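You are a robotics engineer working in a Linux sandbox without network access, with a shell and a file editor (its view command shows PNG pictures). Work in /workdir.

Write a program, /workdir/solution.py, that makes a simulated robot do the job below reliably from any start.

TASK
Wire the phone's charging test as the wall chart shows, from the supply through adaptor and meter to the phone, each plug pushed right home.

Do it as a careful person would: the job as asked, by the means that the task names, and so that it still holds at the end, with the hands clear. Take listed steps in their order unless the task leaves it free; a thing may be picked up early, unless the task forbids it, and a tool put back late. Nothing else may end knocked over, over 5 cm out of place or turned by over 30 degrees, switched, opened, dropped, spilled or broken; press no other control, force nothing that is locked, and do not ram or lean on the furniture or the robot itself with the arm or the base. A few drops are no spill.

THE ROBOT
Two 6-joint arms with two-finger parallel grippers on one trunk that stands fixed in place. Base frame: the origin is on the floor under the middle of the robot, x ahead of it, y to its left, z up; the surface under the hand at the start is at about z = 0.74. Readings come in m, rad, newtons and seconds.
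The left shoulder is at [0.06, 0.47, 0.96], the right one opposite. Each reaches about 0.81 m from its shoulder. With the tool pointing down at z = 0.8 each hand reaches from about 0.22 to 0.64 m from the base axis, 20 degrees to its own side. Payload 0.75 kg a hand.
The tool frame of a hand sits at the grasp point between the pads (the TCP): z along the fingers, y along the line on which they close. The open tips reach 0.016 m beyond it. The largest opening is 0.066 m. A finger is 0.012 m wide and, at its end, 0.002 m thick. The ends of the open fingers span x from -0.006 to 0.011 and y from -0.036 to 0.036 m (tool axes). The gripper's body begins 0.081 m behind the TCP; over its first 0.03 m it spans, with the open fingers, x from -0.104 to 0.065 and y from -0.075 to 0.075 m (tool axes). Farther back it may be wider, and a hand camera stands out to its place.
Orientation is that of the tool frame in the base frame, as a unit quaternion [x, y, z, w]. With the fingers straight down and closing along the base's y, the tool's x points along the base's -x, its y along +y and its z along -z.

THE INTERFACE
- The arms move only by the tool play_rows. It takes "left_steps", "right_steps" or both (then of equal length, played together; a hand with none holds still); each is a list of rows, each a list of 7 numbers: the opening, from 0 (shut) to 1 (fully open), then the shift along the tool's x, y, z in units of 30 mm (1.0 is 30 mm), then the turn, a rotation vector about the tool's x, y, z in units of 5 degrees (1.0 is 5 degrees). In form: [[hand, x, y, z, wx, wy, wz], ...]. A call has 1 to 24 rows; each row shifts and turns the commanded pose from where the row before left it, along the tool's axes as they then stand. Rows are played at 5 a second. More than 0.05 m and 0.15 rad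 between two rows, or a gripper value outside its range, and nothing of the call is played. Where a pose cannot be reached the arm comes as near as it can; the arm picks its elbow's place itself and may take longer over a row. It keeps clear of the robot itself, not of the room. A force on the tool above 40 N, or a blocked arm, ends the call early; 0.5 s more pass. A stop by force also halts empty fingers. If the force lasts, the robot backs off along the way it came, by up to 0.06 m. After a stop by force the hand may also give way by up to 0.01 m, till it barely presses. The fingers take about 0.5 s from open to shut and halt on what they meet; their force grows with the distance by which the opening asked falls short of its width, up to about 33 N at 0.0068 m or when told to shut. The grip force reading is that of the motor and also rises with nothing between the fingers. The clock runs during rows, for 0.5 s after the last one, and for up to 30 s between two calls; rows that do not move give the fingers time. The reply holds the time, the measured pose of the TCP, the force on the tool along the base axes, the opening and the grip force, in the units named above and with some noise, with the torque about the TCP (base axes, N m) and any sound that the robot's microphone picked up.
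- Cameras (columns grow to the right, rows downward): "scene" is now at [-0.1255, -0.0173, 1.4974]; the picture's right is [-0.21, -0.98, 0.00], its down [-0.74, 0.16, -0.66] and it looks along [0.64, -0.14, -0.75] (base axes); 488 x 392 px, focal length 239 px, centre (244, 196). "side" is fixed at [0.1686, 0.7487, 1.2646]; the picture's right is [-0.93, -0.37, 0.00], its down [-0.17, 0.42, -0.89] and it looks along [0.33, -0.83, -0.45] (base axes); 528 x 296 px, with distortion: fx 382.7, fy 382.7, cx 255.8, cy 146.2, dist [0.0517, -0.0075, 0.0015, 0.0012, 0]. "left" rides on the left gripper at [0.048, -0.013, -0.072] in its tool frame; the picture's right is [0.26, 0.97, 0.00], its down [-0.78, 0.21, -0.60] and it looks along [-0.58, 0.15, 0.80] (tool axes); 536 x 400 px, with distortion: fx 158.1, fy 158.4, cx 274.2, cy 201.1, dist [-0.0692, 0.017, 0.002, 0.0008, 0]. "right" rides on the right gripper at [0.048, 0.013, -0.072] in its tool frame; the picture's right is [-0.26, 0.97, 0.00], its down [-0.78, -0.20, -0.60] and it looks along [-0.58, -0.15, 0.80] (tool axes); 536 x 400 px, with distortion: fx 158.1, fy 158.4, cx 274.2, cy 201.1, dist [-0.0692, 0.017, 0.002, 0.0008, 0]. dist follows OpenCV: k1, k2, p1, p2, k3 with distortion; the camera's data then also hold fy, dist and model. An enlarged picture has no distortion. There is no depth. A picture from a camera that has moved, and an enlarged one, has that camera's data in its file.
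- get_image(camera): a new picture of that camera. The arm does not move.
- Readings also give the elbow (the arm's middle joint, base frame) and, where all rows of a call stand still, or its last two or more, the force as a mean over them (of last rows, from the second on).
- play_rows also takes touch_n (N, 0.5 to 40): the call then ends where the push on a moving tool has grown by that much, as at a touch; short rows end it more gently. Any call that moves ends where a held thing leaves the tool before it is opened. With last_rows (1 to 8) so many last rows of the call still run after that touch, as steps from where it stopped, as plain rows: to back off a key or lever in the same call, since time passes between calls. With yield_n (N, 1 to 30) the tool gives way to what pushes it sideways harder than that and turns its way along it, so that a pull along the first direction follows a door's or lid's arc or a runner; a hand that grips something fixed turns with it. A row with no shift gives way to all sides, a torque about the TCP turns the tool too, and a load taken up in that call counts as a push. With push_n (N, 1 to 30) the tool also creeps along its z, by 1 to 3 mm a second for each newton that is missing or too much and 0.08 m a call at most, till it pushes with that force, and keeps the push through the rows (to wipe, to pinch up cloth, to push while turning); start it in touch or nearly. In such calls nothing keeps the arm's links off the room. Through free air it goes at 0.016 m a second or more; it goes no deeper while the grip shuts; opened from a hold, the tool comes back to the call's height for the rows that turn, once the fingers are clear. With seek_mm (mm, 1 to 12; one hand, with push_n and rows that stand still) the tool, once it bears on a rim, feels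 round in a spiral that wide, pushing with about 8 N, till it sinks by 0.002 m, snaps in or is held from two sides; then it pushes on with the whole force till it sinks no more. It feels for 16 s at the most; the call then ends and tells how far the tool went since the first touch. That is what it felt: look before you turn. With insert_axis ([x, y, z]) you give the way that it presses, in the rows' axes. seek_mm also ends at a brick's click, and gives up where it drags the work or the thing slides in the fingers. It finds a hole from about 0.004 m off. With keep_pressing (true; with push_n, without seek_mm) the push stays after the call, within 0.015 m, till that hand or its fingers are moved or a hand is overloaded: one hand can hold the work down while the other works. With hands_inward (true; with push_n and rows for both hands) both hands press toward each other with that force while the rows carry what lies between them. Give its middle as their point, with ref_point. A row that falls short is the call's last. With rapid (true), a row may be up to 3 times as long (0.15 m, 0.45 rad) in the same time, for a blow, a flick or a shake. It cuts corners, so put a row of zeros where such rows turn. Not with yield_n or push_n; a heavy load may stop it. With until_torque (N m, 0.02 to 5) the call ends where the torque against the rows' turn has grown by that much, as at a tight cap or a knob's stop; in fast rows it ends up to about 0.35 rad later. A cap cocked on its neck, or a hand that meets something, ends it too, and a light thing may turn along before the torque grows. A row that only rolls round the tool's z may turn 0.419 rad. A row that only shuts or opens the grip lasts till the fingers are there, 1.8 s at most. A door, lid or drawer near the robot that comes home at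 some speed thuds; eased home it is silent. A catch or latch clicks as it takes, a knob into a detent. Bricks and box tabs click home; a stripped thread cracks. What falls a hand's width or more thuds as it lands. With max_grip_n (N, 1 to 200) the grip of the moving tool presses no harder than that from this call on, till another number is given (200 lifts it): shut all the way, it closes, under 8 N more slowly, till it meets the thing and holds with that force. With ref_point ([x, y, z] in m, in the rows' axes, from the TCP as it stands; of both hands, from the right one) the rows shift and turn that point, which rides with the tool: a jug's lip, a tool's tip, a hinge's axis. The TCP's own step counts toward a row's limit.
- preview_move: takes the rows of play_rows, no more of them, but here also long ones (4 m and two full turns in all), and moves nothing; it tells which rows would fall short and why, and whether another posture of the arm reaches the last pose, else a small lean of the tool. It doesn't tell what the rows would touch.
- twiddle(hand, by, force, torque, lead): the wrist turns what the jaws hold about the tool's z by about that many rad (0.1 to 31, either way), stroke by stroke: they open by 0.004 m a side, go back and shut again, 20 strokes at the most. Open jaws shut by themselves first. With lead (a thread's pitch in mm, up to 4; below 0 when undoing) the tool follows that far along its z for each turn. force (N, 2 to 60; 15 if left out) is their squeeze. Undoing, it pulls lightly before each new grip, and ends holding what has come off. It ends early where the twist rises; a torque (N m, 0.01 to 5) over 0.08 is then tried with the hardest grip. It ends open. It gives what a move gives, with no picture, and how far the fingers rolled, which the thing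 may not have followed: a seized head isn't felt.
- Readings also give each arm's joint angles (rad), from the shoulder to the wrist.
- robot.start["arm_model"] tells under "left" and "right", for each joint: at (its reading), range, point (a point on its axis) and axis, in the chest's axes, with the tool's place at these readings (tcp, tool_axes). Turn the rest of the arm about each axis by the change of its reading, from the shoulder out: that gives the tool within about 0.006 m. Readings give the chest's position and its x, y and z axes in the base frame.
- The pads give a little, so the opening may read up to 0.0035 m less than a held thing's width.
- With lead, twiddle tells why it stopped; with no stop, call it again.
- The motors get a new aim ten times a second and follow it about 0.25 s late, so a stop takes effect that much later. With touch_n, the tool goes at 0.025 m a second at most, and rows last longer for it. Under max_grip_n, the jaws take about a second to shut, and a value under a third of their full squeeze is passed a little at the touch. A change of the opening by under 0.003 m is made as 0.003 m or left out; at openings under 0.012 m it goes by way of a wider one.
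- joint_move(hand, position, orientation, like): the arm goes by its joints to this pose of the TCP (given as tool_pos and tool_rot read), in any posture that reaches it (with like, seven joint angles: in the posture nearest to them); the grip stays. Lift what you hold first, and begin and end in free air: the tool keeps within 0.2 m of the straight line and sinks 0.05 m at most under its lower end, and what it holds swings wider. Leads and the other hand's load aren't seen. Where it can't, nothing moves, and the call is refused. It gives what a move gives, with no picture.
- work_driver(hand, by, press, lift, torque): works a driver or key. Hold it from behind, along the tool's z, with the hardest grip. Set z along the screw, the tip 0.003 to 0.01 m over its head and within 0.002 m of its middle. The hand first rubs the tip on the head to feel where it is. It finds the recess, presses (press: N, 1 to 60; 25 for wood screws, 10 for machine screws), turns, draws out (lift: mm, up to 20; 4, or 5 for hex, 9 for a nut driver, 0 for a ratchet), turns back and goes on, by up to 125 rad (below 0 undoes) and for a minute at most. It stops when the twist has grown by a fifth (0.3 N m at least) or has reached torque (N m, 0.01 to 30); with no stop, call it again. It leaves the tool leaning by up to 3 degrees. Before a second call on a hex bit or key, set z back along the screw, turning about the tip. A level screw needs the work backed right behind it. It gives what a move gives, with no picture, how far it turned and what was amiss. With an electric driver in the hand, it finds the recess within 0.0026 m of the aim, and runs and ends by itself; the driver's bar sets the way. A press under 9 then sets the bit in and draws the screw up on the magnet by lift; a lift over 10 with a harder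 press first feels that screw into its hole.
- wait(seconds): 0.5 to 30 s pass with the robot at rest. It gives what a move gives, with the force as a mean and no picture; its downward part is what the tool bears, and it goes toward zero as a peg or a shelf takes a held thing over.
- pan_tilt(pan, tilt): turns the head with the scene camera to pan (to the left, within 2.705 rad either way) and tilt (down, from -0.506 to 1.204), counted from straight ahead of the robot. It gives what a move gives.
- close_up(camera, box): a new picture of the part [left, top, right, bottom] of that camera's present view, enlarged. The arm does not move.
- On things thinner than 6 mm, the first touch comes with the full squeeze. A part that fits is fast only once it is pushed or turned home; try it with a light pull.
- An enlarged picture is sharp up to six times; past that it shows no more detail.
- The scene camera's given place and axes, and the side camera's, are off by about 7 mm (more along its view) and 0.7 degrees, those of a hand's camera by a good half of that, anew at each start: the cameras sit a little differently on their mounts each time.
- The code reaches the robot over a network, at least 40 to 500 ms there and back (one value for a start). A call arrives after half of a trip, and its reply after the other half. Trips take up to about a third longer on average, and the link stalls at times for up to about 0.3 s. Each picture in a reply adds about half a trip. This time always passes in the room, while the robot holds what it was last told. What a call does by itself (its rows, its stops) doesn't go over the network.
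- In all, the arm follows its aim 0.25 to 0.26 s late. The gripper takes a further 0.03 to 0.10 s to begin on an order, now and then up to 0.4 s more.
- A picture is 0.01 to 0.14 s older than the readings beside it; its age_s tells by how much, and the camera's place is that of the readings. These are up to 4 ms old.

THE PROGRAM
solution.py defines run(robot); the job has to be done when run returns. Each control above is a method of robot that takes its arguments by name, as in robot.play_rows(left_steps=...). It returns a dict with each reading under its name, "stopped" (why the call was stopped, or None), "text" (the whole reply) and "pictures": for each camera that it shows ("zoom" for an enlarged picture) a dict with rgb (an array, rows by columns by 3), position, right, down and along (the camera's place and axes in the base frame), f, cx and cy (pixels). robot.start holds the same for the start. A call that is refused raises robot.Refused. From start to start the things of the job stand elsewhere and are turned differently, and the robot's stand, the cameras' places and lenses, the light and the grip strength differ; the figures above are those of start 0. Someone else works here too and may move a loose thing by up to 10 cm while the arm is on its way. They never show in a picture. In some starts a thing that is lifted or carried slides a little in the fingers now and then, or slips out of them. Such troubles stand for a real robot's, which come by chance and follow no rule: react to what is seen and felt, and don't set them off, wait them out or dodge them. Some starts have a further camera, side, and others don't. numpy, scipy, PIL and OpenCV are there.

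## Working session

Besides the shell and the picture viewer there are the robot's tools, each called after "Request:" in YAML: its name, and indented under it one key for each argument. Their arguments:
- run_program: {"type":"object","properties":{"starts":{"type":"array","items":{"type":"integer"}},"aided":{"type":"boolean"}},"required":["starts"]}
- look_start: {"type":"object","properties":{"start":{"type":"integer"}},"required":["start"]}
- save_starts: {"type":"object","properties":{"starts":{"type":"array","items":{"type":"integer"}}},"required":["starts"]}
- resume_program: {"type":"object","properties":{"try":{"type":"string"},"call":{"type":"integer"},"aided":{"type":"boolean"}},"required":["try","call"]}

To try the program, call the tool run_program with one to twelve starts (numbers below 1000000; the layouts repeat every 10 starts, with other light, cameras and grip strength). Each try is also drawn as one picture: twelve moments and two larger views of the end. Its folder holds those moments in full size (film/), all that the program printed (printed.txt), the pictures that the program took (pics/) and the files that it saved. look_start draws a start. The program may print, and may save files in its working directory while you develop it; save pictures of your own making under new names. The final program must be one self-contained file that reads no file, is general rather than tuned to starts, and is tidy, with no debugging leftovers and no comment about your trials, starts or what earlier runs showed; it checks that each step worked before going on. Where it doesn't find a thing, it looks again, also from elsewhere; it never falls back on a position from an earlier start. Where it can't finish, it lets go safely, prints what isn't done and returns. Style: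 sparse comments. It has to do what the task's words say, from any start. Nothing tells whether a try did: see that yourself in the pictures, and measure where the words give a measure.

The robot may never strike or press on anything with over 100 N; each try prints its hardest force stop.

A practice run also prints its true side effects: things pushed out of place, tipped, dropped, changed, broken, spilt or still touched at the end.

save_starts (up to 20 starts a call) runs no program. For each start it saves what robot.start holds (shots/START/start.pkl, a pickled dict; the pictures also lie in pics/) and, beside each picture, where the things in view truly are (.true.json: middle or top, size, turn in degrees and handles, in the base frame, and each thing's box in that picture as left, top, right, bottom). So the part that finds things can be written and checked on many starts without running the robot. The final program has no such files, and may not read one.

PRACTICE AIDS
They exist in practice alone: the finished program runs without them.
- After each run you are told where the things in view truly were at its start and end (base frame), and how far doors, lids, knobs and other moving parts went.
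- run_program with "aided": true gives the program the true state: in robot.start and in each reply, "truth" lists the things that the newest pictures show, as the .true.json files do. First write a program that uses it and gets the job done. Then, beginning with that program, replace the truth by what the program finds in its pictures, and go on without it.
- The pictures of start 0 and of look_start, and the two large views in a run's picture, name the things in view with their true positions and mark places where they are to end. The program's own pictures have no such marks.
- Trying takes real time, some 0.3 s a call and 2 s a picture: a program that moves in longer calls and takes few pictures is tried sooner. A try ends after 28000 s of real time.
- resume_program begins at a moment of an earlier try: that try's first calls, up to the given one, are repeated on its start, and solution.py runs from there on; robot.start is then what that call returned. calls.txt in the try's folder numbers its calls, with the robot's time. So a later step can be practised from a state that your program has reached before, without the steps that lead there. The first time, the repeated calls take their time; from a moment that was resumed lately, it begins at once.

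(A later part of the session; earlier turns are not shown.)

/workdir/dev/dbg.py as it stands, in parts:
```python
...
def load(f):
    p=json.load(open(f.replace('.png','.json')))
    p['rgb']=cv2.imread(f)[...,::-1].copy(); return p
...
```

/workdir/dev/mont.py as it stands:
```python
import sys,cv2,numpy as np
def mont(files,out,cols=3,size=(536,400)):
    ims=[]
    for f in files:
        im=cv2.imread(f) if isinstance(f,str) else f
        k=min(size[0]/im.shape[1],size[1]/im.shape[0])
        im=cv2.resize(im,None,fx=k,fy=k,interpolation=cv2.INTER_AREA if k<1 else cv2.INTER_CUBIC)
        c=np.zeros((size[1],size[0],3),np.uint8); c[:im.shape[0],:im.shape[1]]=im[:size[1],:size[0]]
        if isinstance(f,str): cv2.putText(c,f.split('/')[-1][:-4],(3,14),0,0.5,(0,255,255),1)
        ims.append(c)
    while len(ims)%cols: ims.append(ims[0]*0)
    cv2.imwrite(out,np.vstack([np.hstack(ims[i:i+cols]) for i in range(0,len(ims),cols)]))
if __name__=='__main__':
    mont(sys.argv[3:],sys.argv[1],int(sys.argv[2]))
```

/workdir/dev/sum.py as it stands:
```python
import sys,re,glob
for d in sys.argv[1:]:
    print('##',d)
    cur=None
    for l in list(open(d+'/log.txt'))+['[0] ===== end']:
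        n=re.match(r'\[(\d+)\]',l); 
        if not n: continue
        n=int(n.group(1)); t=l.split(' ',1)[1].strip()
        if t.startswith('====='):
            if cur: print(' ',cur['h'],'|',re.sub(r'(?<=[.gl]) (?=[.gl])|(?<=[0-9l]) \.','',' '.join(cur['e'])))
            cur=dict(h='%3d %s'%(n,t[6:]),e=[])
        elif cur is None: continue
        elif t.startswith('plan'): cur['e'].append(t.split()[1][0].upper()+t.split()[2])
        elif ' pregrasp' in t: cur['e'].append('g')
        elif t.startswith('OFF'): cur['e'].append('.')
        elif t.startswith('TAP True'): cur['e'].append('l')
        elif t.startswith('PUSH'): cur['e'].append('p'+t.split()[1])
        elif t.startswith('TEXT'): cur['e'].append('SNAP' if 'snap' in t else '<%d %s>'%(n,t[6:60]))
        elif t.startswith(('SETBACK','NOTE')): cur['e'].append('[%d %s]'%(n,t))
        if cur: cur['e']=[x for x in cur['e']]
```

Request:
run_program:
  starts: [12,10,13,14]

```text
start 12: the program ran to its end; ended at 747 s after 470 calls; force stops 0; side effects: none; picture: runs/016_start12/film.png
truly, at the start (base frame, m): black lead middle [0.317, 0.26, 0.743]; black test plug middle [0.417, 0.329, 0.745], turned -74.0 degrees; black test plug middle [0.437, 0.252, 0.745], turned -77.0 degrees; red lead middle [0.319, 0.166, 0.744]; red test plug middle [0.441, 0.178, 0.745], turned -102.0 degrees; red test plug middle [0.42, 0.1, 0.745], turned -108.0 degrees; white lead middle [0.371, 0.062, 0.742]; white wide plug middle [0.489, 0.074, 0.744], turned -103.0 degrees; white narrow plug middle [0.468, -0.003, 0.744], turned -104.0 degrees; green lead middle [0.38, -0.149, 0.742]; green wide plug middle [0.486, -0.098, 0.744], turned -84.0 degrees; green narrow plug middle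 [0.494, -0.177, 0.744], turned -84.0 degrees
truly, at the end (base frame, m): black lead middle [0.411, 0.313, 0.761]; black test plug middle [0.519, 0.392, 0.782], turned -90.0 degrees; black test plug middle [0.519, 0.23, 0.782], turned -90.0 degrees; red lead middle [0.41, 0.264, 0.762]; red test plug middle [0.519, 0.343, 0.782], turned -90.0 degrees; red test plug middle [0.519, 0.183, 0.782], turned -90.0 degrees; white lead middle [0.395, 0.063, 0.742]; white wide plug middle [0.506, 0.126, 0.744], turned -82.0 degrees; white narrow plug middle [0.505, 0.012, 0.744], turned -90.0 degrees; green lead middle [0.411, -0.113, 0.761]; green wide plug middle [0.517, -0.048, 0.782], turned -90.0 degrees; green narrow plug middle [0.517, -0.183, 0.782], turned -90.0 degrees; pink polishing cloth middle [0.34, 0.656, 0.758], its own corners [[0.343, 0.575, 0.741], [0.279, 0.669, 0.741], [0.308, 0.767, 0.752], [0.385, 0.603, 0.741]], 38% lying open
the plug has turned in the fingers
the plug has turned in the fingers
the plug has turned in the fingers
the plug has turned in the fingers
the phone is not seen from the hand

start 10: the program ran to its end; ended at 591 s after 359 calls; force stops 0; side effects: none; picture: runs/016_start10/film.png
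truly, at the start (base frame, m): black lead middle [0.261, 0.118, 0.744]; black test plug middle [0.349, 0.214, 0.745], turned -56.0 degrees; black test plug middle [0.375, 0.131, 0.745], turned -60.0 degrees; red lead middle [0.298, 0.027, 0.744]; red test plug middle [0.423, 0.025, 0.745], turned -107.0 degrees; red test plug middle [0.391, -0.05, 0.745], turned -112.0 degrees; white lead middle [0.33, -0.081, 0.742]; white wide plug middle [0.448, -0.077, 0.744], turned -108.0 degrees; white narrow plug middle [0.423, -0.153, 0.744], turned -108.0 degrees; green lead middle [0.263, -0.268, 0.742]; green wide plug middle [0.367, -0.212, 0.744], turned -82.0 degrees; green narrow plug middle [0.378, -0.292, 0.744], turned -82.0 degrees
truly, at the end (base frame, m): black lead middle [0.353, 0.174, 0.753]; black test plug middle [0.469, 0.243, 0.782], turned -90.0 degrees; black test plug middle [0.452, 0.07, 0.745], turned -112.0 degrees; red lead middle [0.361, 0.111, 0.761]; red test plug middle [0.469, 0.193, 0.782], turned -90.0 degrees; red test plug middle [0.469, 0.033, 0.782], turned -90.0 degrees; white lead middle [0.36, -0.078, 0.762]; white wide plug middle [0.467, -0.022, 0.782], turned -90.0 degrees; white narrow plug middle [0.467, -0.137, 0.782], turned -90.0 degrees; green lead middle [0.361, -0.263, 0.762]; green wide plug middle [0.468, -0.197, 0.782], turned -90.0 degrees; green narrow plug middle [0.467, -0.332, 0.782], turned -90.0 degrees
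the plug has turned in the fingers
the black test plug is not found

start 13: the program ran to its end; ended at 485 s after 274 calls; force stops 0; side effects: none; picture: runs/016_start13/film.png
truly, at the start (base frame, m): black lead middle [0.251, 0.127, 0.743]; black test plug middle [0.329, 0.22, 0.745], turned -59.0 degrees; black test plug middle [0.37, 0.152, 0.745], turned -59.0 degrees; red lead middle [0.341, 0.048, 0.744]; red test plug middle [0.443, 0.117, 0.745], turned -75.0 degrees; red test plug middle [0.463, 0.039, 0.745], turned -75.0 degrees; white lead middle [0.27, -0.028, 0.743]; white wide plug middle [0.388, -0.023, 0.745], turned -107.0 degrees; white narrow plug middle [0.364, -0.099, 0.744], turned -108.0 degrees; green lead middle [0.365, -0.314, 0.742]; green wide plug middle [0.473, -0.266, 0.744], turned -86.0 degrees; green narrow plug middle [0.479, -0.346, 0.744], turned -86.0 degrees
truly, at the end (base frame, m): black lead middle [0.255, 0.128, 0.743]; black test plug middle [0.329, 0.22, 0.745], turned -59.0 degrees; black test plug middle [0.383, 0.144, 0.745], turned -68.0 degrees; red lead middle [0.416, 0.144, 0.761]; red test plug middle [0.519, 0.243, 0.782], turned -90.0 degrees; red test plug middle [0.519, 0.083, 0.782], turned -90.0 degrees; white lead middle [0.422, 0.007, 0.76]; white wide plug middle [0.517, 0.028, 0.782], turned -90.0 degrees; white narrow plug middle [0.517, -0.088, 0.782], turned -90.0 degrees; green lead middle [0.411, -0.215, 0.761]; green wide plug middle [0.517, -0.148, 0.782], turned -89.0 degrees; green narrow plug middle [0.517, -0.283, 0.782], turned -89.0 degrees
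no way to take the plug
no way to take the plug
no way to take the plug
no way to take the plug
the fingers did not close on the plug

start 14: the program ran to its end; ended at 632 s after 395 calls; force stops 0; side effects: none; picture: runs/016_start14/film.png
truly, at the start (base frame, m): black lead middle [0.281, 0.27, 0.743]; black test plug middle [0.402, 0.275, 0.745], turned -106.0 degrees; black test plug middle [0.38, 0.199, 0.746], turned -106.0 degrees; red lead middle [0.383, 0.18, 0.743]; red test plug middle [0.494, 0.244, 0.745], turned -110.0 degrees; red test plug middle [0.466, 0.168, 0.745], turned -110.0 degrees; white lead middle [0.327, -0.006, 0.742]; white wide plug middle [0.44, -0.042, 0.744], turned -127.0 degrees; white narrow plug middle [0.391, -0.105, 0.744], turned -127.0 degrees; green lead middle [0.326, -0.286, 0.742]; green wide plug middle [0.441, -0.256, 0.744], turned -95.0 degrees; green narrow plug middle [0.433, -0.336, 0.744], turned -95.0 degrees
truly, at the end (base frame, m): black lead middle [0.422, 0.181, 0.762]; black test plug middle [0.518, 0.292, 0.782], turned -90.0 degrees; black test plug middle [0.519, 0.13, 0.782], turned -90.0 degrees; red lead middle [0.422, 0.145, 0.76]; red test plug middle [0.519, 0.243, 0.782], turned -90.0 degrees; red test plug middle [0.519, 0.083, 0.782], turned -91.0 degrees; white lead middle [0.409, -0.027, 0.761]; white wide plug middle [0.517, 0.028, 0.782], turned -90.0 degrees; white narrow plug middle [0.517, -0.088, 0.782], turned -90.0 degrees; green lead middle [0.411, -0.213, 0.761]; green wide plug middle [0.517, -0.147, 0.782], turned -90.0 degrees; green narrow plug middle [0.517, -0.282, 0.782], turned -90.0 degrees
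the plug has turned in the fingers
```

```bash
cd /workdir; python3 dev/sum.py runs/016*
```

```text
## runs/016_start10
   16 black test supply - | L40 gg....l. p7 p10 p13 SNAP p16
   56 black test adaptor - | L40 g....l.l.l.l. p7l.l. p7 p10 p13l. [107 SETBACK the plug has turned in the fingers] [110 SETBACK the black test plug is not found]
  110 red test supply + | L35 gg....l. p7 p10 SNAP p13
  148 red test adaptor + | L40 gg....l. p7 p10 p13 SNAP p16
  188 white wide adaptor OUT | R40 g....l.l. p7 p10 SNAP p13
  226 white narrow meter IN | R40 g....l.l.l.l.l.l.l.l.l.l. p7 p10 SNAP p13
  280 green wide meter OUT | R40 gg....l.l. p7 SNAP p10
  318 green narrow phone IN | R40 gg....l.l.l. p7 p10 SNAP p13
## runs/016_start12
   16 black test supply - | L50 g....l. p7 p10 p13 SNAP p16
   54 black test adaptor - | L40 g....l. p7 p10 p13 SNAP p16
   92 red test supply + | L45 g....l. p7 p10 p13 p16 p19 SNAP p21
  133 red test adaptor + | L50 g....l. p7 p10 p13 p16 SNAP p19
  174 white wide adaptor OUT | L40 g....l.l.l.l.l.l.l.l.l.l.l.l.l.l. [229 SETBACK the plug has turned in the fingers] L40 g....l.l.l.l.l. [266 SETBACK the plug has turned in the fingers]
  266 white narrow meter IN | L40 g....l.l.l.l. p7 p10l. p7 p10l.l.l. [319 SETBACK the plug has turned in the fingers] L40 g....l.l.l.l.l.l.l.l. p7 p10l.l. [371 SETBACK the plug has turned in the fingers]
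  371 green wide meter OUT | R40 g....l.l. p7 p10 SNAP p13
  409 green narrow phone IN | R40 g. [431 SETBACK the phone is not seen from the hand] R40 g....l.l.l.l. p7 SNAP p10
## runs/016_start13
   16 black test supply - | [19 SETBACK no way to take the plug] [22 SETBACK no way to take the plug]
   22 black test adaptor - | [25 SETBACK no way to take the plug] [28 SETBACK no way to take the plug]
   28 red test supply + | L40 g....l. p7 p10 SNAP p13
   64 red test adaptor + | L40 gg....l. p7 p10 SNAP p13
  102 white wide adaptor OUT | L45 g [118 SETBACK the fingers did not close on the plug] L50 gg....l.l.l. p7 p10 SNAP p13
  160 white narrow meter IN | R35 g....l.l.l.l. p7 p10 SNAP p13
  202 green wide meter OUT | R40 g....l. p7 p10 SNAP p13
  238 green narrow phone IN | R40 gg....l. p7 p10 SNAP p13
## runs/016_start14
   16 black test supply - | L45 g....l. p7 p10 SNAP p13
   52 black test adaptor - | L40 g....l. p7 p10 p13 p16 p19 p21 p23 p25 p27 <97 heard: pop)> l. p7 p10 p13 SNAP p16
  111 red test supply + | L50 gg....l. p7 p10 p13 SNAP p16
  151 red test adaptor + | L40 gg....l. p7 p10 SNAP p13
  189 white wide adaptor OUT | L40 g....l.l.l.l.l.l.l.l.l.l. [236 SETBACK the plug has turned in the fingers] L40 g....l.l.l. p7 p10 SNAP p13
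  276 white narrow meter IN | R40 g....l. p7 p10l.l.l. p7 p10 SNAP p13
  323 green wide meter OUT | R40 g....l. p7 SNAP p10
  357 green narrow phone IN | R40 g....l. p7 p10l. p7 SNAP p10
```

```bash
cd /workdir; cat > dev/show.sh <<'E'
#!/bin/bash
awk -v a=$2 -v b=$3 '{n=substr($1,2)+0} n>=a&&n<=b' runs/$1/log.txt | grep -E "${4:-OFF|PUSH|plan|gap}" | cut -c1-${5:-150}
E
chmod +x dev/show.sh; dev/show.sh 016_start12 174 229 'OFF|plan'; echo; dev/show.sh 016_start12 196 229 'held' | awk 'NR%2==0'; echo;  dev/show.sh 016_start10 240 272 'OFF|plan';echo;  dev/show.sh 016_start10 76 107 'OFF|plan'; echo; dev/show.sh 016_start14 72 110 'OFF|plan'
```

```text
[177] plan left 40 [0.89 0.82 1.52 -1.06 0.51 1.64] [0.79 0.72 1.54 -0.96 0.58 1.57]
[190] OFF [-36.9 6.4 76.5] [-0.35 1.22 0.57] [6.2 -8.3 -5.7]
[193] OFF [-19.7 -3.0 -2.6] [0.48 -2.15 -0.35] [-6.6 7.6 4.5]
[195] OFF [-4.3 0.9 0.1] [-0.125 0.472 -0.005] [-7.2 7.4 3.9]
[197] OFF [-3.24 -0.02 -0.78] [-0.160 0.160 0.177] [-7.4 6.9 4.8]
[199] OFF [-0.00 -0.91 0.36] [-0.138 -0.461 -0.045] [-19.5 12.4 8.0]
[201] OFF [-0.56 -1.19 0.50] [-0.124 0.190 0.060] [-15.8 8.3 6.8]
[203] OFF [-0.22 -0.95 -1.03] [-0.132 -0.438 0.007] [-10.1 1.4 7.1]
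[205] OFF [-0.54 -1.19 0.52] [-0.04 -0.93 0.17] [-13.3 4.7 6.9]
[207] OFF [1.04 0.37 0.65] [0.238 -0.639 0.087] [-7.7 2.2 2.6]
[209] OFF [-0.05 0.84 -0.88] [0.376 0.067 -0.111] [-7.8 1.3 2.5]
[211] OFF [0.97 0.35 0.69] [0.05 -1.03 0.01] [-9.3 6.0 2.7]
[213] OFF [0.99 0.13 0.67] [0.068 -0.033 -0.239] [-7.6 2.2 1.9]
[215] OFF [1.37 -0.11 0.56] [-0.042 -0.104 -0.174] [-14.3 8.7 3.9]
[217] OFF [0.580 -0.192 0.700] [0.10 -2.91 0.04] [-6.2 1.2 0.2]
[219] OFF [0.392 -0.295 0.652] [0.09 -1.50 -0.05] [-8.9 4.8 1.5]
[221] OFF [-0.40 -0.76 -0.84] [0.149 0.487 0.234] [-11.1 5.2 3.6]
[223] OFF [-0.186 -0.795 0.633] [0.10 -2.06 -0.26] [-12.8 7.4 2.9]
[225] OFF [0.438 -0.166 0.618] [-0.01 -2.65 -0.20] [-8.8 3.5 2.1]

[199] #118 held (0.883 100) [0.101 0.088 0.151] [-0.01 -0.80 0.11]
[203] #122 held (0.892 101) [-0.034 0.021 0.171] [0.022 -0.508 0.105]
[207] #126 held (0.931 101) [0.012 0.041 0.092] [0.117 -0.504 0.126]
[211] #130 held (0.917 101) [-0.032 0.020 0.220] [-0.01 -0.90 0.08]
[215] #134 held (0.908 101) [-0.002 0.004 -0.015] [-0.035 0.042 -0.050]
[219] #138 held (0.915 101) [-0.109 -0.011 0.411] [0.07 -1.52 0.00]
[223] #142 held (0.903 102) [-0.109 -0.009 0.590] [-0.02 -2.35 -0.01]

[242] OFF [-38.9 -0.6 71.4] [0.06 -1.75 -0.24] [4.4 8.5 -5.2]
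[245] OFF [-16.4 -0.7 -0.5] [0.55 -0.69 -0.95] [-5.4 -6.6 3.7]
[247] OFF [-4.7 1.8 0.4] [-0.60 -1.79 0.42] [-5.8 -6.2 2.6]
[249] OFF [-3.16 -0.87 -0.45] [-0.212 -0.095 -0.295] [-5.9 -6.7 3.6]
[251] OFF [1.68 1.17 0.16] [0.281 0.410 0.178] [-10.7 -5.4 4.9]
[253] OFF [1.69 0.99 0.30] [0.113 0.076 0.363] [-9.1 -5.1 2.2]
[255] OFF [1.73 0.95 0.22] [-0.144 -0.301 0.567] [-9.7 -5.4 4.8]
[257] OFF [1.72 0.49 0.29] [-0.11 -0.96 0.27] [-8.1 -3.1 3.4]
[259] OFF [1.61 0.86 0.32] [0.026 -0.039 0.345] [-8.4 -6.0 2.5]
[261] OFF [1.47 0.50 0.32] [-0.030 0.142 0.090] [-7.5 -3.9 2.1]
[263] OFF [1.59 0.73 0.31] [-0.042 -0.382 0.124] [-8.1 -3.3 1.9]
[265] OFF [1.57 0.46 0.38] [0.080 -0.726 -0.020] [-9.8 -5.9 2.1]
[267] OFF [1.38 1.03 0.19] [-0.098 -0.384 -0.136] [-10.7 -8.4 2.1]
[269] OFF [1.32 0.12 0.09] [0.15 -1.55 -0.52] [-6.9 -3.8 1.3]
[271] OFF [2.15 0.58 -0.08] [-0.356 -0.666 -0.192] [-19.2 -14.0 6.9]

[77] OFF [-6.5 -1.3 2.2] [2.0 -5.3 0.3] [-6.1 8.5 3.8]
[79] OFF [-3.8 -1.9 1.0] [1.1 4.9 -0.0] [-6.4 7.7 4.0]
[81] OFF [11.4 9.8 2.8] [0.99 -1.20 0.87] [-5.1 6.1 3.2]
[83] OFF [12.9 6.5 0.0] [0.66 1.49 0.67] [-6.1 7.0 1.3]
[85] OFF [11.5 4.2 0.3] [-0.196 -0.621 0.548] [-4.3 5.6 3.5]
[87] OFF [11.7 1.1 0.0] [-0.111 -0.100 0.545] [-5.5 7.7 2.7]
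[89] OFF [17.1 4.4 -0.1] [0.11 0.86 0.50] [-13.1 11.0 3.9]
[92] OFF [7.9 2.9 -0.0] [-0.36 -1.03 0.33] [-4.3 6.5 2.8]
[94] OFF [11.5 1.5 -1.5] [0.20 0.83 0.03] [-3.4 6.3 1.6]
[96] OFF [15.2 0.7 -1.2] [-1.28 0.30 -0.04] [-13.0 8.9 3.8]
[98] OFF [15.1 0.8 0.6] [-0.2 -6.7 0.5] [-17.7 10.6 3.1]
[100] OFF [15.8 -2.4 -3.1] [-0.1 -5.1 0.7] [-20.8 7.5 2.6]
[103] OFF [9.0 -1.7 9.9] [-0.2 -11.7 0.3] [-6.3 7.5 2.1]

[73] OFF [-2.84 1.15 1.09] [-0.150 0.124 -0.431] [-6.6 7.6 3.9]
[75] OFF [-3.31 0.08 -0.71] [-0.285 0.382 -0.284] [-6.8 6.9 3.2]
[77] OFF [5.1 0.6 -0.2] [-0.259 0.107 -0.040] [-8.9 5.8 2.5]
[79] OFF [9.4 0.6 -0.3] [0.177 -0.053 -0.673] [-10.4 5.0 1.7]
[81] OFF [12.2 0.5 -0.4] [0.445 0.128 -0.523] [-15.5 7.9 0.9]
[83] OFF [16.0 0.5 -0.4] [0.535 -0.233 -0.376] [-15.0 5.3 1.4]
[85] OFF [17.4 0.5 -0.4] [0.562 -0.012 -0.646] [-20.4 7.3 1.5]
[87] OFF [17.6 0.6 -0.4] [0.253 0.038 -0.103] [-24.5 6.0 3.2]
[89] OFF [17.5 0.6 -0.4] [0.262 0.034 -0.043] [-27.1 7.4 2.5]
[91] OFF [17.5 0.5 -0.4] [0.416 0.057 -0.084] [-27.2 5.7 3.7]
[93] OFF [17.5 0.5 -0.4] [0.407 0.051 -0.001] [-27.9 2.4 3.2]
[95] OFF [17.6 0.6 -0.5] [0.266 0.505 0.388] [-30.0 2.5 4.7]
[98] OFF [4.2 1.0 -0.1] [0.180 0.060 -0.035] [-6.0 5.2 0.4]
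[100] OFF [7.1 1.0 -0.2] [0.121 0.496 -0.024] [-12.6 7.6 1.6]
[102] OFF [10.8 1.1 -0.3] [0.688 0.331 -0.380] [-13.1 5.6 1.6]
[104] OFF [13.3 1.1 -0.3] [0.505 0.006 -0.075] [-19.5 7.6 3.7]
[106] OFF [17.6 0.9 -0.5] [0.538 0.066 -0.395] [-22.5 8.0 2.5]
```

```bash
cd /workdir; cat > dev/t5.py <<'E'
from dbg import *
import re
for run in sys.argv[1:]:
    M=pickle.load(open(run+'/moves.pkl','rb'))
    for side in ('left','right'):
        ms=[m for m in M if m['side']==side]
        rows=[]
        for a,b in zip(ms,ms[1:]):
            if a['expected'] is None or a['tool_pos'][2]>0.9 or a['tool_pos'][0]<0.3: continue
            rows.append(np.r_[b['way'] if b['expected'] is not None or True else a['way'],(a['aim']-a['q'])*1000,a['q']])
        rows=np.array(rows)
        out=[]
        for j in range(6):
            p,n=rows[rows[:,j]>0,6+j],rows[rows[:,j]<0,6+j]
            out.append('%5.1f/%5.1f(%.0f,%.0f)'%(np.median(n),np.median(p),1.48*np.median(abs(n-np.median(n))),1.48*np.median(abs(p-np.median(p)))))
        print(run[-7:],side[0],len(rows),' '.join(out))
E
python3 dev/t5.py runs/015* runs/016*; python3 - <<'E'
import pickle,numpy as np
np.set_printoptions(precision=1,suppress=True,linewidth=170)
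M=pickle.load(open('runs/015_start12/moves.pkl','rb'))
for a,b in zip(M,M[1:]):
    if 262<=a['n']<=300 or 500<a['n']<506: print(a['n'],b['way'],(a['aim']-a['q'])*1000,a['tool_pos']*1000,a['wrist_force'])
E
```

```text
start11 l 47  -3.7/  2.3(2,1) -35.3/ -3.9(4,2) -17.0/  1.7(4,3)  -6.1/ -0.3(11,4)  -4.6/  1.4(3,3)  -4.6/  0.7(7,9)
start11 r 77  -3.6/  3.3(2,2) -30.1/ -3.7(9,2) -14.1/  1.7(5,6)  -7.7/ -0.6(7,7)  -2.7/  4.4(5,4)  -2.1/  4.2(10,8)
start12 l 127  -3.7/  2.7(3,2) -34.8/ -4.9(10,3) -14.4/ -0.7(4,5)  -3.6/  1.1(7,6)  -4.7/  2.9(4,6)  -3.5/  1.3(7,7)
start12 r 35  -3.7/  1.2(2,3) -34.8/ -5.1(4,3) -16.4/ -0.3(8,3)  -4.0/ -0.4(3,4)  -5.3/  4.0(5,2)  -2.8/  3.7(5,3)
start10 l 56  -3.3/  3.4(2,2) -33.5/ -4.8(4,2) -13.9/  0.3(4,3)  -4.6/  0.5(6,7)  -2.9/  5.1(2,4)  -0.4/  1.7(6,9)
start10 r 56  -3.7/  3.3(2,2) -31.9/ -5.5(7,2) -10.3/  5.5(2,4)  -7.3/ -2.4(7,6)  -4.1/  1.2(3,4)  -2.9/  6.2(6,6)
start12 l 107  -3.5/  2.0(2,2) -33.5/ -4.5(5,3) -14.8/  1.7(3,5)   0.1/  0.4(8,8)  -3.2/  2.2(4,5)  -5.1/  0.6(6,6)
start12 r 39  -3.2/  2.2(1,3) -34.0/ -5.8(4,3) -12.0/  3.7(3,2)  -8.5/ -2.3(10,4)  -3.8/  4.0(4,3)  -2.2/  4.1(7,8)
start13 l 48  -3.1/  2.7(2,2) -36.2/ -6.9(3,2) -13.2/  0.9(4,2)  -3.1/  0.9(5,5)  -3.8/  3.6(4,4)  -5.1/  5.6(8,7)
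start13 r 41  -2.8/  2.8(2,2) -32.2/ -4.8(4,3) -12.5/  0.2(5,4)  -2.5/  3.3(4,3)  -3.7/  4.9(3,3)  -8.2/  0.3(5,6)
start14 l 84  -2.6/  3.5(1,1) -34.1/ -5.5(9,2) -13.3/  3.5(3,5)  -5.0/ -0.2(5,5)  -2.2/  2.4(3,4)  -2.3/  3.9(6,5)
start14 r 40  -2.5/  1.6(2,2) -35.8/ -4.4(6,3) -12.6/  2.6(3,4)  -4.2/ -0.4(8,7)  -3.1/  4.7(4,3)  -4.0/  5.5(11,7)
263 [0. 0. 0. 0. 0. 0.] [ -4.2  -2.5  -1.5  10.5  -1.3 -17.9] [ 375.3  694.  1239. ] [ 1.3 -1.2  3.1]
264 [0. 0. 0. 0. 0. 0.] [  6.4  -6.9 -19.   -1.4   1.5   2.5] [407.   34.8 968.8] [-5.1  9.5 -1. ]
265 [-1.  1. -1.  1.  0. -1.] [ -3.1  -2.4 -22.2   0.7   1.2  -3.1] [447.7   4.6 817.2] [-6.2 10.4  2.7]
267 [ 1.  1. -1. -1. -1.  1.] [  4.4  -5.9 -17.2 -11.7  -0.4   4.7] [453.8  -0.3 789.1] [-6.4  9.7  4.1]
268 [ 1.  1. -1. -1. -1.  1.] [  1.8  -3.9 -20.9   4.2   1.5  -8. ] [456.2  -1.3 772.7] [-5.7 10.   5.7]
270 [-1.  1. -1. -1. -1.  1.] [ -5.5  -4.  -14.5  -3.5  -6.4  -0.6] [457.4  -0.8 757.6] [-7.3 12.1  6.8]
271 [-1.  1. -1. -1. -1.  1.] [ -5.5  -5.  -13.5  -5.5  -6.5   4.4] [457.7  -1.1 757.7] [-5.5  8.9  5.9]
272 [ 1. -1.  1.  1.  1. -1.] [  2.7 -39.3  -5.1   3.1   2.9  -9.2] [451.9   1.7 782.3] [  7.2 -10.8  -9.2]
274 [-1. -1. -1.  1.  1. -1.] [ -1.7 -39.  -24.9   2.7   7.7  -6.8] [458.4  14.8 864.3] [ 0.2 -1.4 -7.4]
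276 [ 1.  1.  1. -1. -1.  1.] [ 5.2 -8.2 -5.6 -6.1 -2.5  1.8] [463.2  10.1 799.2] [-1.6  2.2  3.6]
277 [-1.  1. -1.  1.  1. -1.] [ -2.1  -7.4 -19.6   1.1  10.   -0.8] [478.9  10.7 798.1] [-8.3 13.8  3.4]
279 [-1.  1. -1.  1.  1. -1.] [ -2.5  -4.9 -20.5   3.4   3.   -3.1] [494.5  14.5 796. ] [-8.2 12.2  3.4]
281 [-1.  1. -1.  1.  1. -1.] [ -5.8  -2.2 -29.2  11.7   9.5 -16.3] [493.6  12.2 795.2] [-8.4 12.8  3. ]
283 [-1.  1. -1.  1.  1. -1.] [ -2.7  -4.7 -22.1   2.9   4.5  -3.5] [496.3  14.  796. ] [-8.9 12.4  3.2]
285 [-1.  1. -1.  1.  1. -1.] [ -1.3  -7.8 -17.3   1.5   4.8  -9.9] [497.4  13.1 795.1] [-9.7 14.2  2.9]
287 [-1.  1. -1.  1.  1. -1.] [-32.8 -15.4  -8.6 -17.4  -4.4  -2.4] [500.8  12.1 796.3] [-8.1  3.5  2.4]
289 [-1.  1. -1.  1.  1. -1.] [-42.6 -16.7  -8.9  -3.2  -5.5  -2.3] [500.9  12.3 796.4] [-8.7  3.6  2.4]
291 [-1.  1. -1.  1.  1. -1.] [-43.4 -20.2   0.4  -5.9  -7.8   2.4] [501.1  12.3 796.2] [-1.7 -7.6  1.8]
293 [-1.  1. -1.  1.  1. -1.] [-45.3 -24.6   4.8  -5.7  -5.4   2.7] [501.1  12.6 794.6] [  3.3 -13.7   1.4]
295 [ 1. -1.  1. -1. -1.  1.] [  2.9 -41.8  -0.9  -8.1  -2.2   0.2] [487.2  11.4 790.4] [ 11.1 -16.9  -6.8]
297 [-1.  1. -1.  1.  1. -1.] [ -3.6  -5.1 -20.6   1.8   1.9  -2.6] [498.6  14.4 800.1] [-11.   14.8   1.6]
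299 [-1.  1. -1.  1.  1. -1.] [ -0.9  -1.7 -23.2  -5.2   7.4  -1.1] [499.7  12.8 796. ] [-9.5 14.8  2.7]
501 [-1.  1. -1.  1.  1. -1.] [ -4.2  -5.  -16.5  -1.4   5.4  -0.1] [ 501.1 -190.9  798.5] [-8.1 -6.6  1.7]
503 [-1.  1. -1.  1.  1. -1.] [ -2.2  -2.4 -25.3   2.2   7.5  -7.7] [ 501.3 -191.1  797.4] [-7.7 -4.4  2.8]
505 [-1.  1. -1.  1.  1. -1.] [ -2.6  -3.1 -23.5  -2.8   8.4  -6.8] [ 502.6 -188.2  799.3] [-8.3 -4.8  1.5]
```

```bash
cd /workdir; ls; ls dev; cat dev/build.sh; wc -l dev/p*.py; cat dev/p1_geom.py dev/p2_fit.py
```

```text
__pycache__
dev
pics
runs
shots
solution.py
start0
adaptor.pkl
an1.py
an2.py
an3.py
an4.py
ba.py
build.sh
dbg.py
e1.py
e2.py
e3.py
e4.py
e5.py
e6.py
fba.py
fba2.py
lib0.py
meter.pkl
mont.py
old_p2.txt
old_p3.txt
old_p6.txt
p1_geom.py
p2_fit.py
p3_model.py
p4_arm.py
p5_see.py
p6_hand.py
p7_job.py
p9_dbg.py
pba.py
phba.py
phba2.py
phone.pkl
pushes.py
show.sh
sum.py
supply.pkl
t1.py
t2.py
t3.py
t4.py
t5.py
util.py
x1.py
x2.py
#!/bin/bash
cd /workdir
if [ "$1" = final ]; then cat dev/p[1-8]_*.py | grep -v '#dbg' > solution.py; else cat dev/p[1-9]_*.py > solution.py; fi
python3 -m py_compile solution.py && wc -l solution.py
  104 dev/p1_geom.py
  179 dev/p2_fit.py
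  224 dev/p3_model.py
  212 dev/p4_arm.py
   89 dev/p5_see.py
  215 dev/p6_hand.py
  161 dev/p7_job.py
   54 dev/p9_dbg.py
   63 dev/pba.py
   33 dev/phba.py
   29 dev/phba2.py
   19 dev/pushes.py
 1382 total
"""Wires the charging test: supply -> adaptor -> meter -> phone."""
import numpy as np
import cv2
from scipy.linalg import block_diag
from scipy.spatial import ConvexHull
from scipy.spatial.transform import Rotation

MM = 0.001
DEG = np.pi / 180
X, Y, Z = np.eye(3)


# ---------------------------------------------------------------- poses

def rot(vector):
    return Rotation.from_rotvec(vector).as_matrix()


def rotvec(matrix):
    return Rotation.from_matrix(matrix[:3, :3]).as_rotvec()


def pose(place=(0, 0, 0), axes=np.eye(3)):
    T = np.eye(4)
    T[:3, :3], T[:3, 3] = axes, place
    return T


def inv(T):
    return pose(-T[:3, :3].T @ T[:3, 3], T[:3, :3].T)


def carry(T, points):
    return np.asarray(points) @ T[:3, :3].T + T[:3, 3]


def nudge(step):
    return pose(step[:3], rot(step[3:]))


def step_of(T):
    return np.r_[T[:3, 3], rotvec(T)]


def unit(v):
    return v / np.maximum(np.linalg.norm(v, axis=-1, keepdims=True), 1e-12)


def spread(mm, deg, frame=np.eye(4)):
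    """Square root of the covariance of a pose that may shift along and turn about the axes of frame."""
    R, p = frame[:3, :3], frame[:3, 3]
    adjoint = np.block([[R, np.cross(p, R.T).T], [np.zeros((3, 3)), R]])
    return adjoint * np.r_[np.ones(3) * mm * MM, np.ones(3) * deg * DEG]


# ---------------------------------------------------------------- pictures

def tone(rgb):
    return np.log(np.asarray(rgb, np.float32) + 12)


class View:
    def __init__(self, picture):
        self.rgb = np.ascontiguousarray(picture["rgb"])
        self.size = np.array(self.rgb.shape[1::-1])
        self.f = np.array([picture["f"], picture.get("fy", picture["f"])])
        self.centre = np.array([picture["cx"], picture["cy"]]) - 0.5
        self.dist = np.array(picture.get("dist", np.zeros(5)), float)
        axes = np.array([picture[k] for k in ("right", "down", "along")]).T
        self.pose = pose(picture["position"], Rotation.from_matrix(axes).as_matrix())
        self.tone = tone(cv2.GaussianBlur(self.rgb.astype(np.float32), (0, 0), 0.7))
        self.hidden = np.zeros(self.rgb.shape[:2], np.uint8)

    def pixels(self, points):
        """Points in the camera's frame -> pixels."""
        points = np.asarray(points)
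        xy = np.clip(points[..., :2] / np.maximum(points[..., 2:], 1e-3), -8, 8)
        if self.dist.any():
            k1, k2, p1, p2, k3 = self.dist
            x, y = xy[..., 0], xy[..., 1]
            r2 = x * x + y * y
            k = 1 + r2 * (k1 + r2 * (k2 + r2 * k3))
            xy = np.stack([x * k + 2 * p1 * x * y + p2 * (r2 + 2 * x * x),
                           y * k + p1 * (r2 + 2 * y * y) + 2 * p2 * x * y], -1)
        return xy * self.f + self.centre

    def sees(self, uv, margin=3):
        inside = np.all((uv >= margin) & (uv <= self.size - 1 - margin), axis=-1)
        at = np.clip(np.round(uv).astype(int), 0, self.size - 1)
        return inside & (self.hidden[at[..., 1], at[..., 0]] == 0)

    def hide(self, points, margin):
        """Marks what lies behind a convex body, given by its corners in the camera's frame."""
        hull = cv2.convexHull(np.round(self.pixels(points)).astype(np.int32))
        cv2.fillConvexPoly(self.hidden, hull, 1)
        cv2.polylines(self.hidden, [hull], True, 1, max(1, int(2 * margin * self.f[0])))


def sample(image, uv):
    flat = np.asarray(uv, np.float32).reshape(-1, 2)
    rows = -(-len(flat) // 1024)
    grid = np.resize(flat, (rows, 1024, 2))
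    out = cv2.remap(image, grid, None, cv2.INTER_LINEAR, borderMode=cv2.BORDER_REPLICATE)
    return out.reshape(rows * 1024, -1)[:len(flat)].reshape(np.shape(uv)[:-1] + image.shape[2:])


# ---------------------------------------------------------------- fitting outlines to pictures

COARSE = (12, 8, 5, 3, 2, 1.5)


class Edges:
    """Points on outlines. Going across one (along `across`) the tone changes by `first`,
    and `width` farther on by `second`; with neither given, any change will do."""

    FIELDS = ("at", "along", "across", "width", "first", "second", "tag")

    def __init__(self, *values):
        self.__dict__.update(zip(self.FIELDS, values))

    def __add__(self, other):
        return Edges(*(np.concatenate([getattr(self, k), getattr(other, k)]) for k in self.FIELDS))

    def __getitem__(self, keep):
        return Edges(*(getattr(self, k)[keep] for k in self.FIELDS))

    def __len__(self):
        return len(self.at)

    def moved(self, T):
        R = T[:3, :3].T
        return Edges(carry(T, self.at), self.along @ R, self.across @ R, self.width, self.first, self.second, self.tag)


def edges(at, along, across, colours=None, width=0.0, tag=""):
    n = len(at)
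    steps = np.zeros((2, 3))
    if colours:
        steps[:len(colours) - 1] = np.diff(tone(colours), axis=0)
    return Edges(at, *(np.broadcast_to(v, (n, 3)) for v in (along, across)), np.full(n, width),
                 np.tile(steps[0], (n, 1)), np.tile(steps[1], (n, 1)), np.full(n, tag, "U12"))


def line(a, b, across, colours=None, width=0.0, tag="", gap=2 * MM):
    a, b = np.array(a, float), np.array(b, float)
    n = max(3, int(np.linalg.norm(b - a) / gap))
    return edges(a + np.outer((np.arange(n) + 0.5) / n, b - a), unit(b - a), across, colours, width, tag)


def circle(centre, radius, colours, width=0.0, tag="", n=28):
    angle = (np.arange(n) + 0.5) * 2 * np.pi / n
    out = np.outer(np.cos(angle), Y) + np.outer(np.sin(angle), Z)
    return edges(centre + radius * out, np.cross(X, out), out, colours, width, tag)


def frame_of(centre, wide, high, colours, width=0.0, tag="", corner=0.6 * MM, gap=2 * MM):
    sides = []
    for out, reach, run, half in ((Y, wide, Z, high), (-Y, wide, Z, high), (Z, high, Y, wide), (-Z, high, Y, wide)):
        middle, end = centre + out * reach / 2, run * (half / 2 - corner)
        sides.append(line(middle - end, middle + end, out, colours, width, tag, gap))
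    return sum(sides[1:], sides[0])


def lay(view, shape):
    """Pixel, picture normal and half band width of each edge point (camera frame)."""
    uv = view.pixels(shape.at)
    run = unit(view.pixels(shape.at + 1e-4 * shape.along) - uv)
    normal = np.stack([run[:, 1], -run[:, 0]], 1)
    scale = np.sum((view.pixels(shape.at + 1e-4 * shape.across) - uv) * normal, 1) / 1e-4
    return uv, normal * np.where(scale < 0, -1, 1)[:, None], np.abs(scale) * shape.width / 2


def likeness(shape, first, second, half):
    """Filter response and its quality (0 to 1) for the tone changes found at the two borders of each edge."""
    banded, blur = shape.second.any(-1)[:, None], np.exp(-half ** 2 / 1.2)[:, None]
    a = (shape.first + blur * shape.second)[:, None]
    b = (banded * (shape.second + blur * shape.first))[:, None]
    expected = np.sqrt(np.sum(a * a + b * b, -1))
    found = np.sqrt(np.sum(first * first, -1) + banded * np.sum(second * second, -1))
    response = np.where(expected > 0, np.sum(a * first + b * second, -1) / np.maximum(expected, 1e-6), found)
    cosine = np.clip(response / np.maximum(found, 1e-6), 0, 1)
    return response, np.tanh(np.maximum(response, 0) / (0.08 + 0.18 * expected)) * cosine ** 4


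def measure(view, shape, reach):
    """Finds each edge point along its normal, within about `reach` pixels."""
    uv, normal, half = lay(view, shape)
    span = int(np.ceil(2.5 * reach)) + 2
    offsets = np.arange(-span, span + 1.0)
    run = np.stack([-normal[:, 1], normal[:, 0]], 1)

    def change(shift):
        at = uv[:, None] + (offsets + shift[:, None])[..., None] * normal[:, None]
        return sum(k * sample(view.tone, at + d * normal[:, None] + s * run[:, None])
                   for d, k in ((-2, -1), (-1, -1), (1, 1), (2, 1)) for s in (-1.3, 0, 1.3)) / 6

    response, quality = likeness(shape, change(-half), change(half), half)
    before, here, after = response[:, :-2], response[:, 1:-1], response[:, 2:]
    where = offsets[1:-1] + 0.5 * (before - after) / np.minimum(before - 2 * here + after, -1e-6)
    peak = (here > before) & (here >= after)
    merit = peak * quality[:, 1:-1] * np.sqrt(np.maximum(here, 0)) * np.exp(-0.5 * np.minimum((where / reach) ** 2, 50))
    best = np.arange(len(uv)), merit.argmax(1)
    found = uv + np.clip(where[best], -span, span)[:, None] * normal
    return found, normal, quality[:, 1:-1][best] * peak[best] * view.sees(found)


class Fit:
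    """Pose of a thing in the camera's frame, with the support that it has in the pictures.
    The columns of `doubt` are the ways in which pose and (from the seventh row on) size may be off."""

    def __init__(self, views, thing, start, doubt, reaches=(8, 5, 3, 2, 1.5), seed=None):
        def placed(state, part):
            step = doubt @ state
            return carry(start @ nudge(step[:6]), part.at + thing.stretch(part, step[6:]))

        def misses(state):
            return np.concatenate([np.sum((view.pixels(placed(state, part)) - uv) * normal, 1)
                                   for view, part, uv, normal, _ in found])

        state = np.zeros(doubt.shape[1]) if seed is None else np.array(seed, float)
        for reach in reaches:
            T = start @ nudge((doubt @ state)[:6])
            whole, found = thing.edges(T), []
            for view in views:
                part = whole[view.sees(view.pixels(placed(state, whole)))]
                if len(part):
                    seen = part.moved(T)
                    seen.at = placed(state, part)
                    found.append((view, part, *measure(view, seen, reach)))
            if not found:
                break
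            quality = np.concatenate([f[4] for f in found])
            for _ in range(4):
                miss = misses(state)
                slope = np.stack([misses(state + d) - miss for d in 0.01 * np.eye(len(state))], 1) / 0.01
                weight = quality / (1 + (miss / (0.6 * reach)) ** 2) ** 2 / max(1.0, 0.5 * reach) ** 2
                information = slope.T @ (weight[:, None] * slope) + np.eye(len(state))
                state = state - np.linalg.solve(information, slope.T @ (weight * miss) + state)
        step = doubt @ state
        self.state, self.pose, self.size = state, start @ nudge(step[:6]), step[6:]
        self.drawn = [(f[0], placed(state, f[1])) for f in found]  #dbg
        self.tags = np.concatenate([f[1].tag for f in found]) if found else np.zeros(0, "U12")
        self.agreement = quality * np.exp(-0.5 * (misses(state) / 1.2) ** 2) if found else np.zeros(0)
        self.score = self.agreement.sum() - 0.5 * state @ state
        self.doubt = doubt @ np.linalg.cholesky(np.linalg.inv(information)) if found else doubt

    def support(self, tag=None):
        """Mean agreement of the points in view, and how many these are."""
        agreement = self.agreement if tag is None else self.agreement[self.tags == tag]
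        return agreement.sum() / max(len(agreement), 1), len(agreement)


def search(views, thing, start, doubt, tries=3, reaches=(6, 4, 3, 2, 1.5)):
    """Fit from the picture shifts at which the shape matches best."""
    view = views[0]
    whole = thing.edges(start)
    part = whole[np.all(np.abs(view.pixels(carry(start, whole.at)) - view.size / 2) < 0.6 * view.size, axis=1)]
    if len(part) < 6:
        return Fit(views, thing, start, doubt, reaches)
    part = part[np.linspace(0, len(part) - 1, min(len(part), 160)).astype(int)]
    uv, normal, half = lay(view, part.moved(start))
    middle = part.at.mean(0)
    slope = np.stack([view.pixels(carry(start @ nudge(0.01 * d[:6]), middle)) for d in doubt.T], 1)
    slope = (slope - view.pixels(carry(start, middle))[:, None]) / 0.01
    scatter = slope @ slope.T + np.eye(2)
    limit = np.minimum(2.6 * np.sqrt(np.diag(scatter)), 150)
    pitch = max(2.0, limit.max() / 25)
    grid = np.stack(np.meshgrid(*(np.arange(-(k // pitch), k // pitch + 1) * pitch for k in limit)), -1)
    shifts = grid.reshape(-1, 2)
    soft = cv2.GaussianBlur(view.tone, (0, 0), 0.6 * pitch)
    at = uv[:, None] + shifts

    def change(shift):
        return (sample(soft, at + ((shift + pitch)[:, None] * normal)[:, None])
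                - sample(soft, at + ((shift - pitch)[:, None] * normal)[:, None]))

    score = np.sum(likeness(part, change(-half), change(half), half / pitch)[1] * view.sees(at), 0)
    score = score * np.exp(-0.02 * np.sum(shifts @ np.linalg.inv(scatter) * shifts, 1))
    score = score.reshape(grid.shape[:2]).astype(np.float32)
    peaks = np.flatnonzero(score >= cv2.dilate(score, np.ones((5, 5), np.uint8)))
    peaks = peaks[np.argsort(-score.ravel()[peaks])[:tries]]
    fits = [Fit(views, thing, start, doubt, reaches, slope.T @ np.linalg.solve(scatter, shifts[k])) for k in peaks]
    return max(fits, key=lambda fit: fit.score)
```

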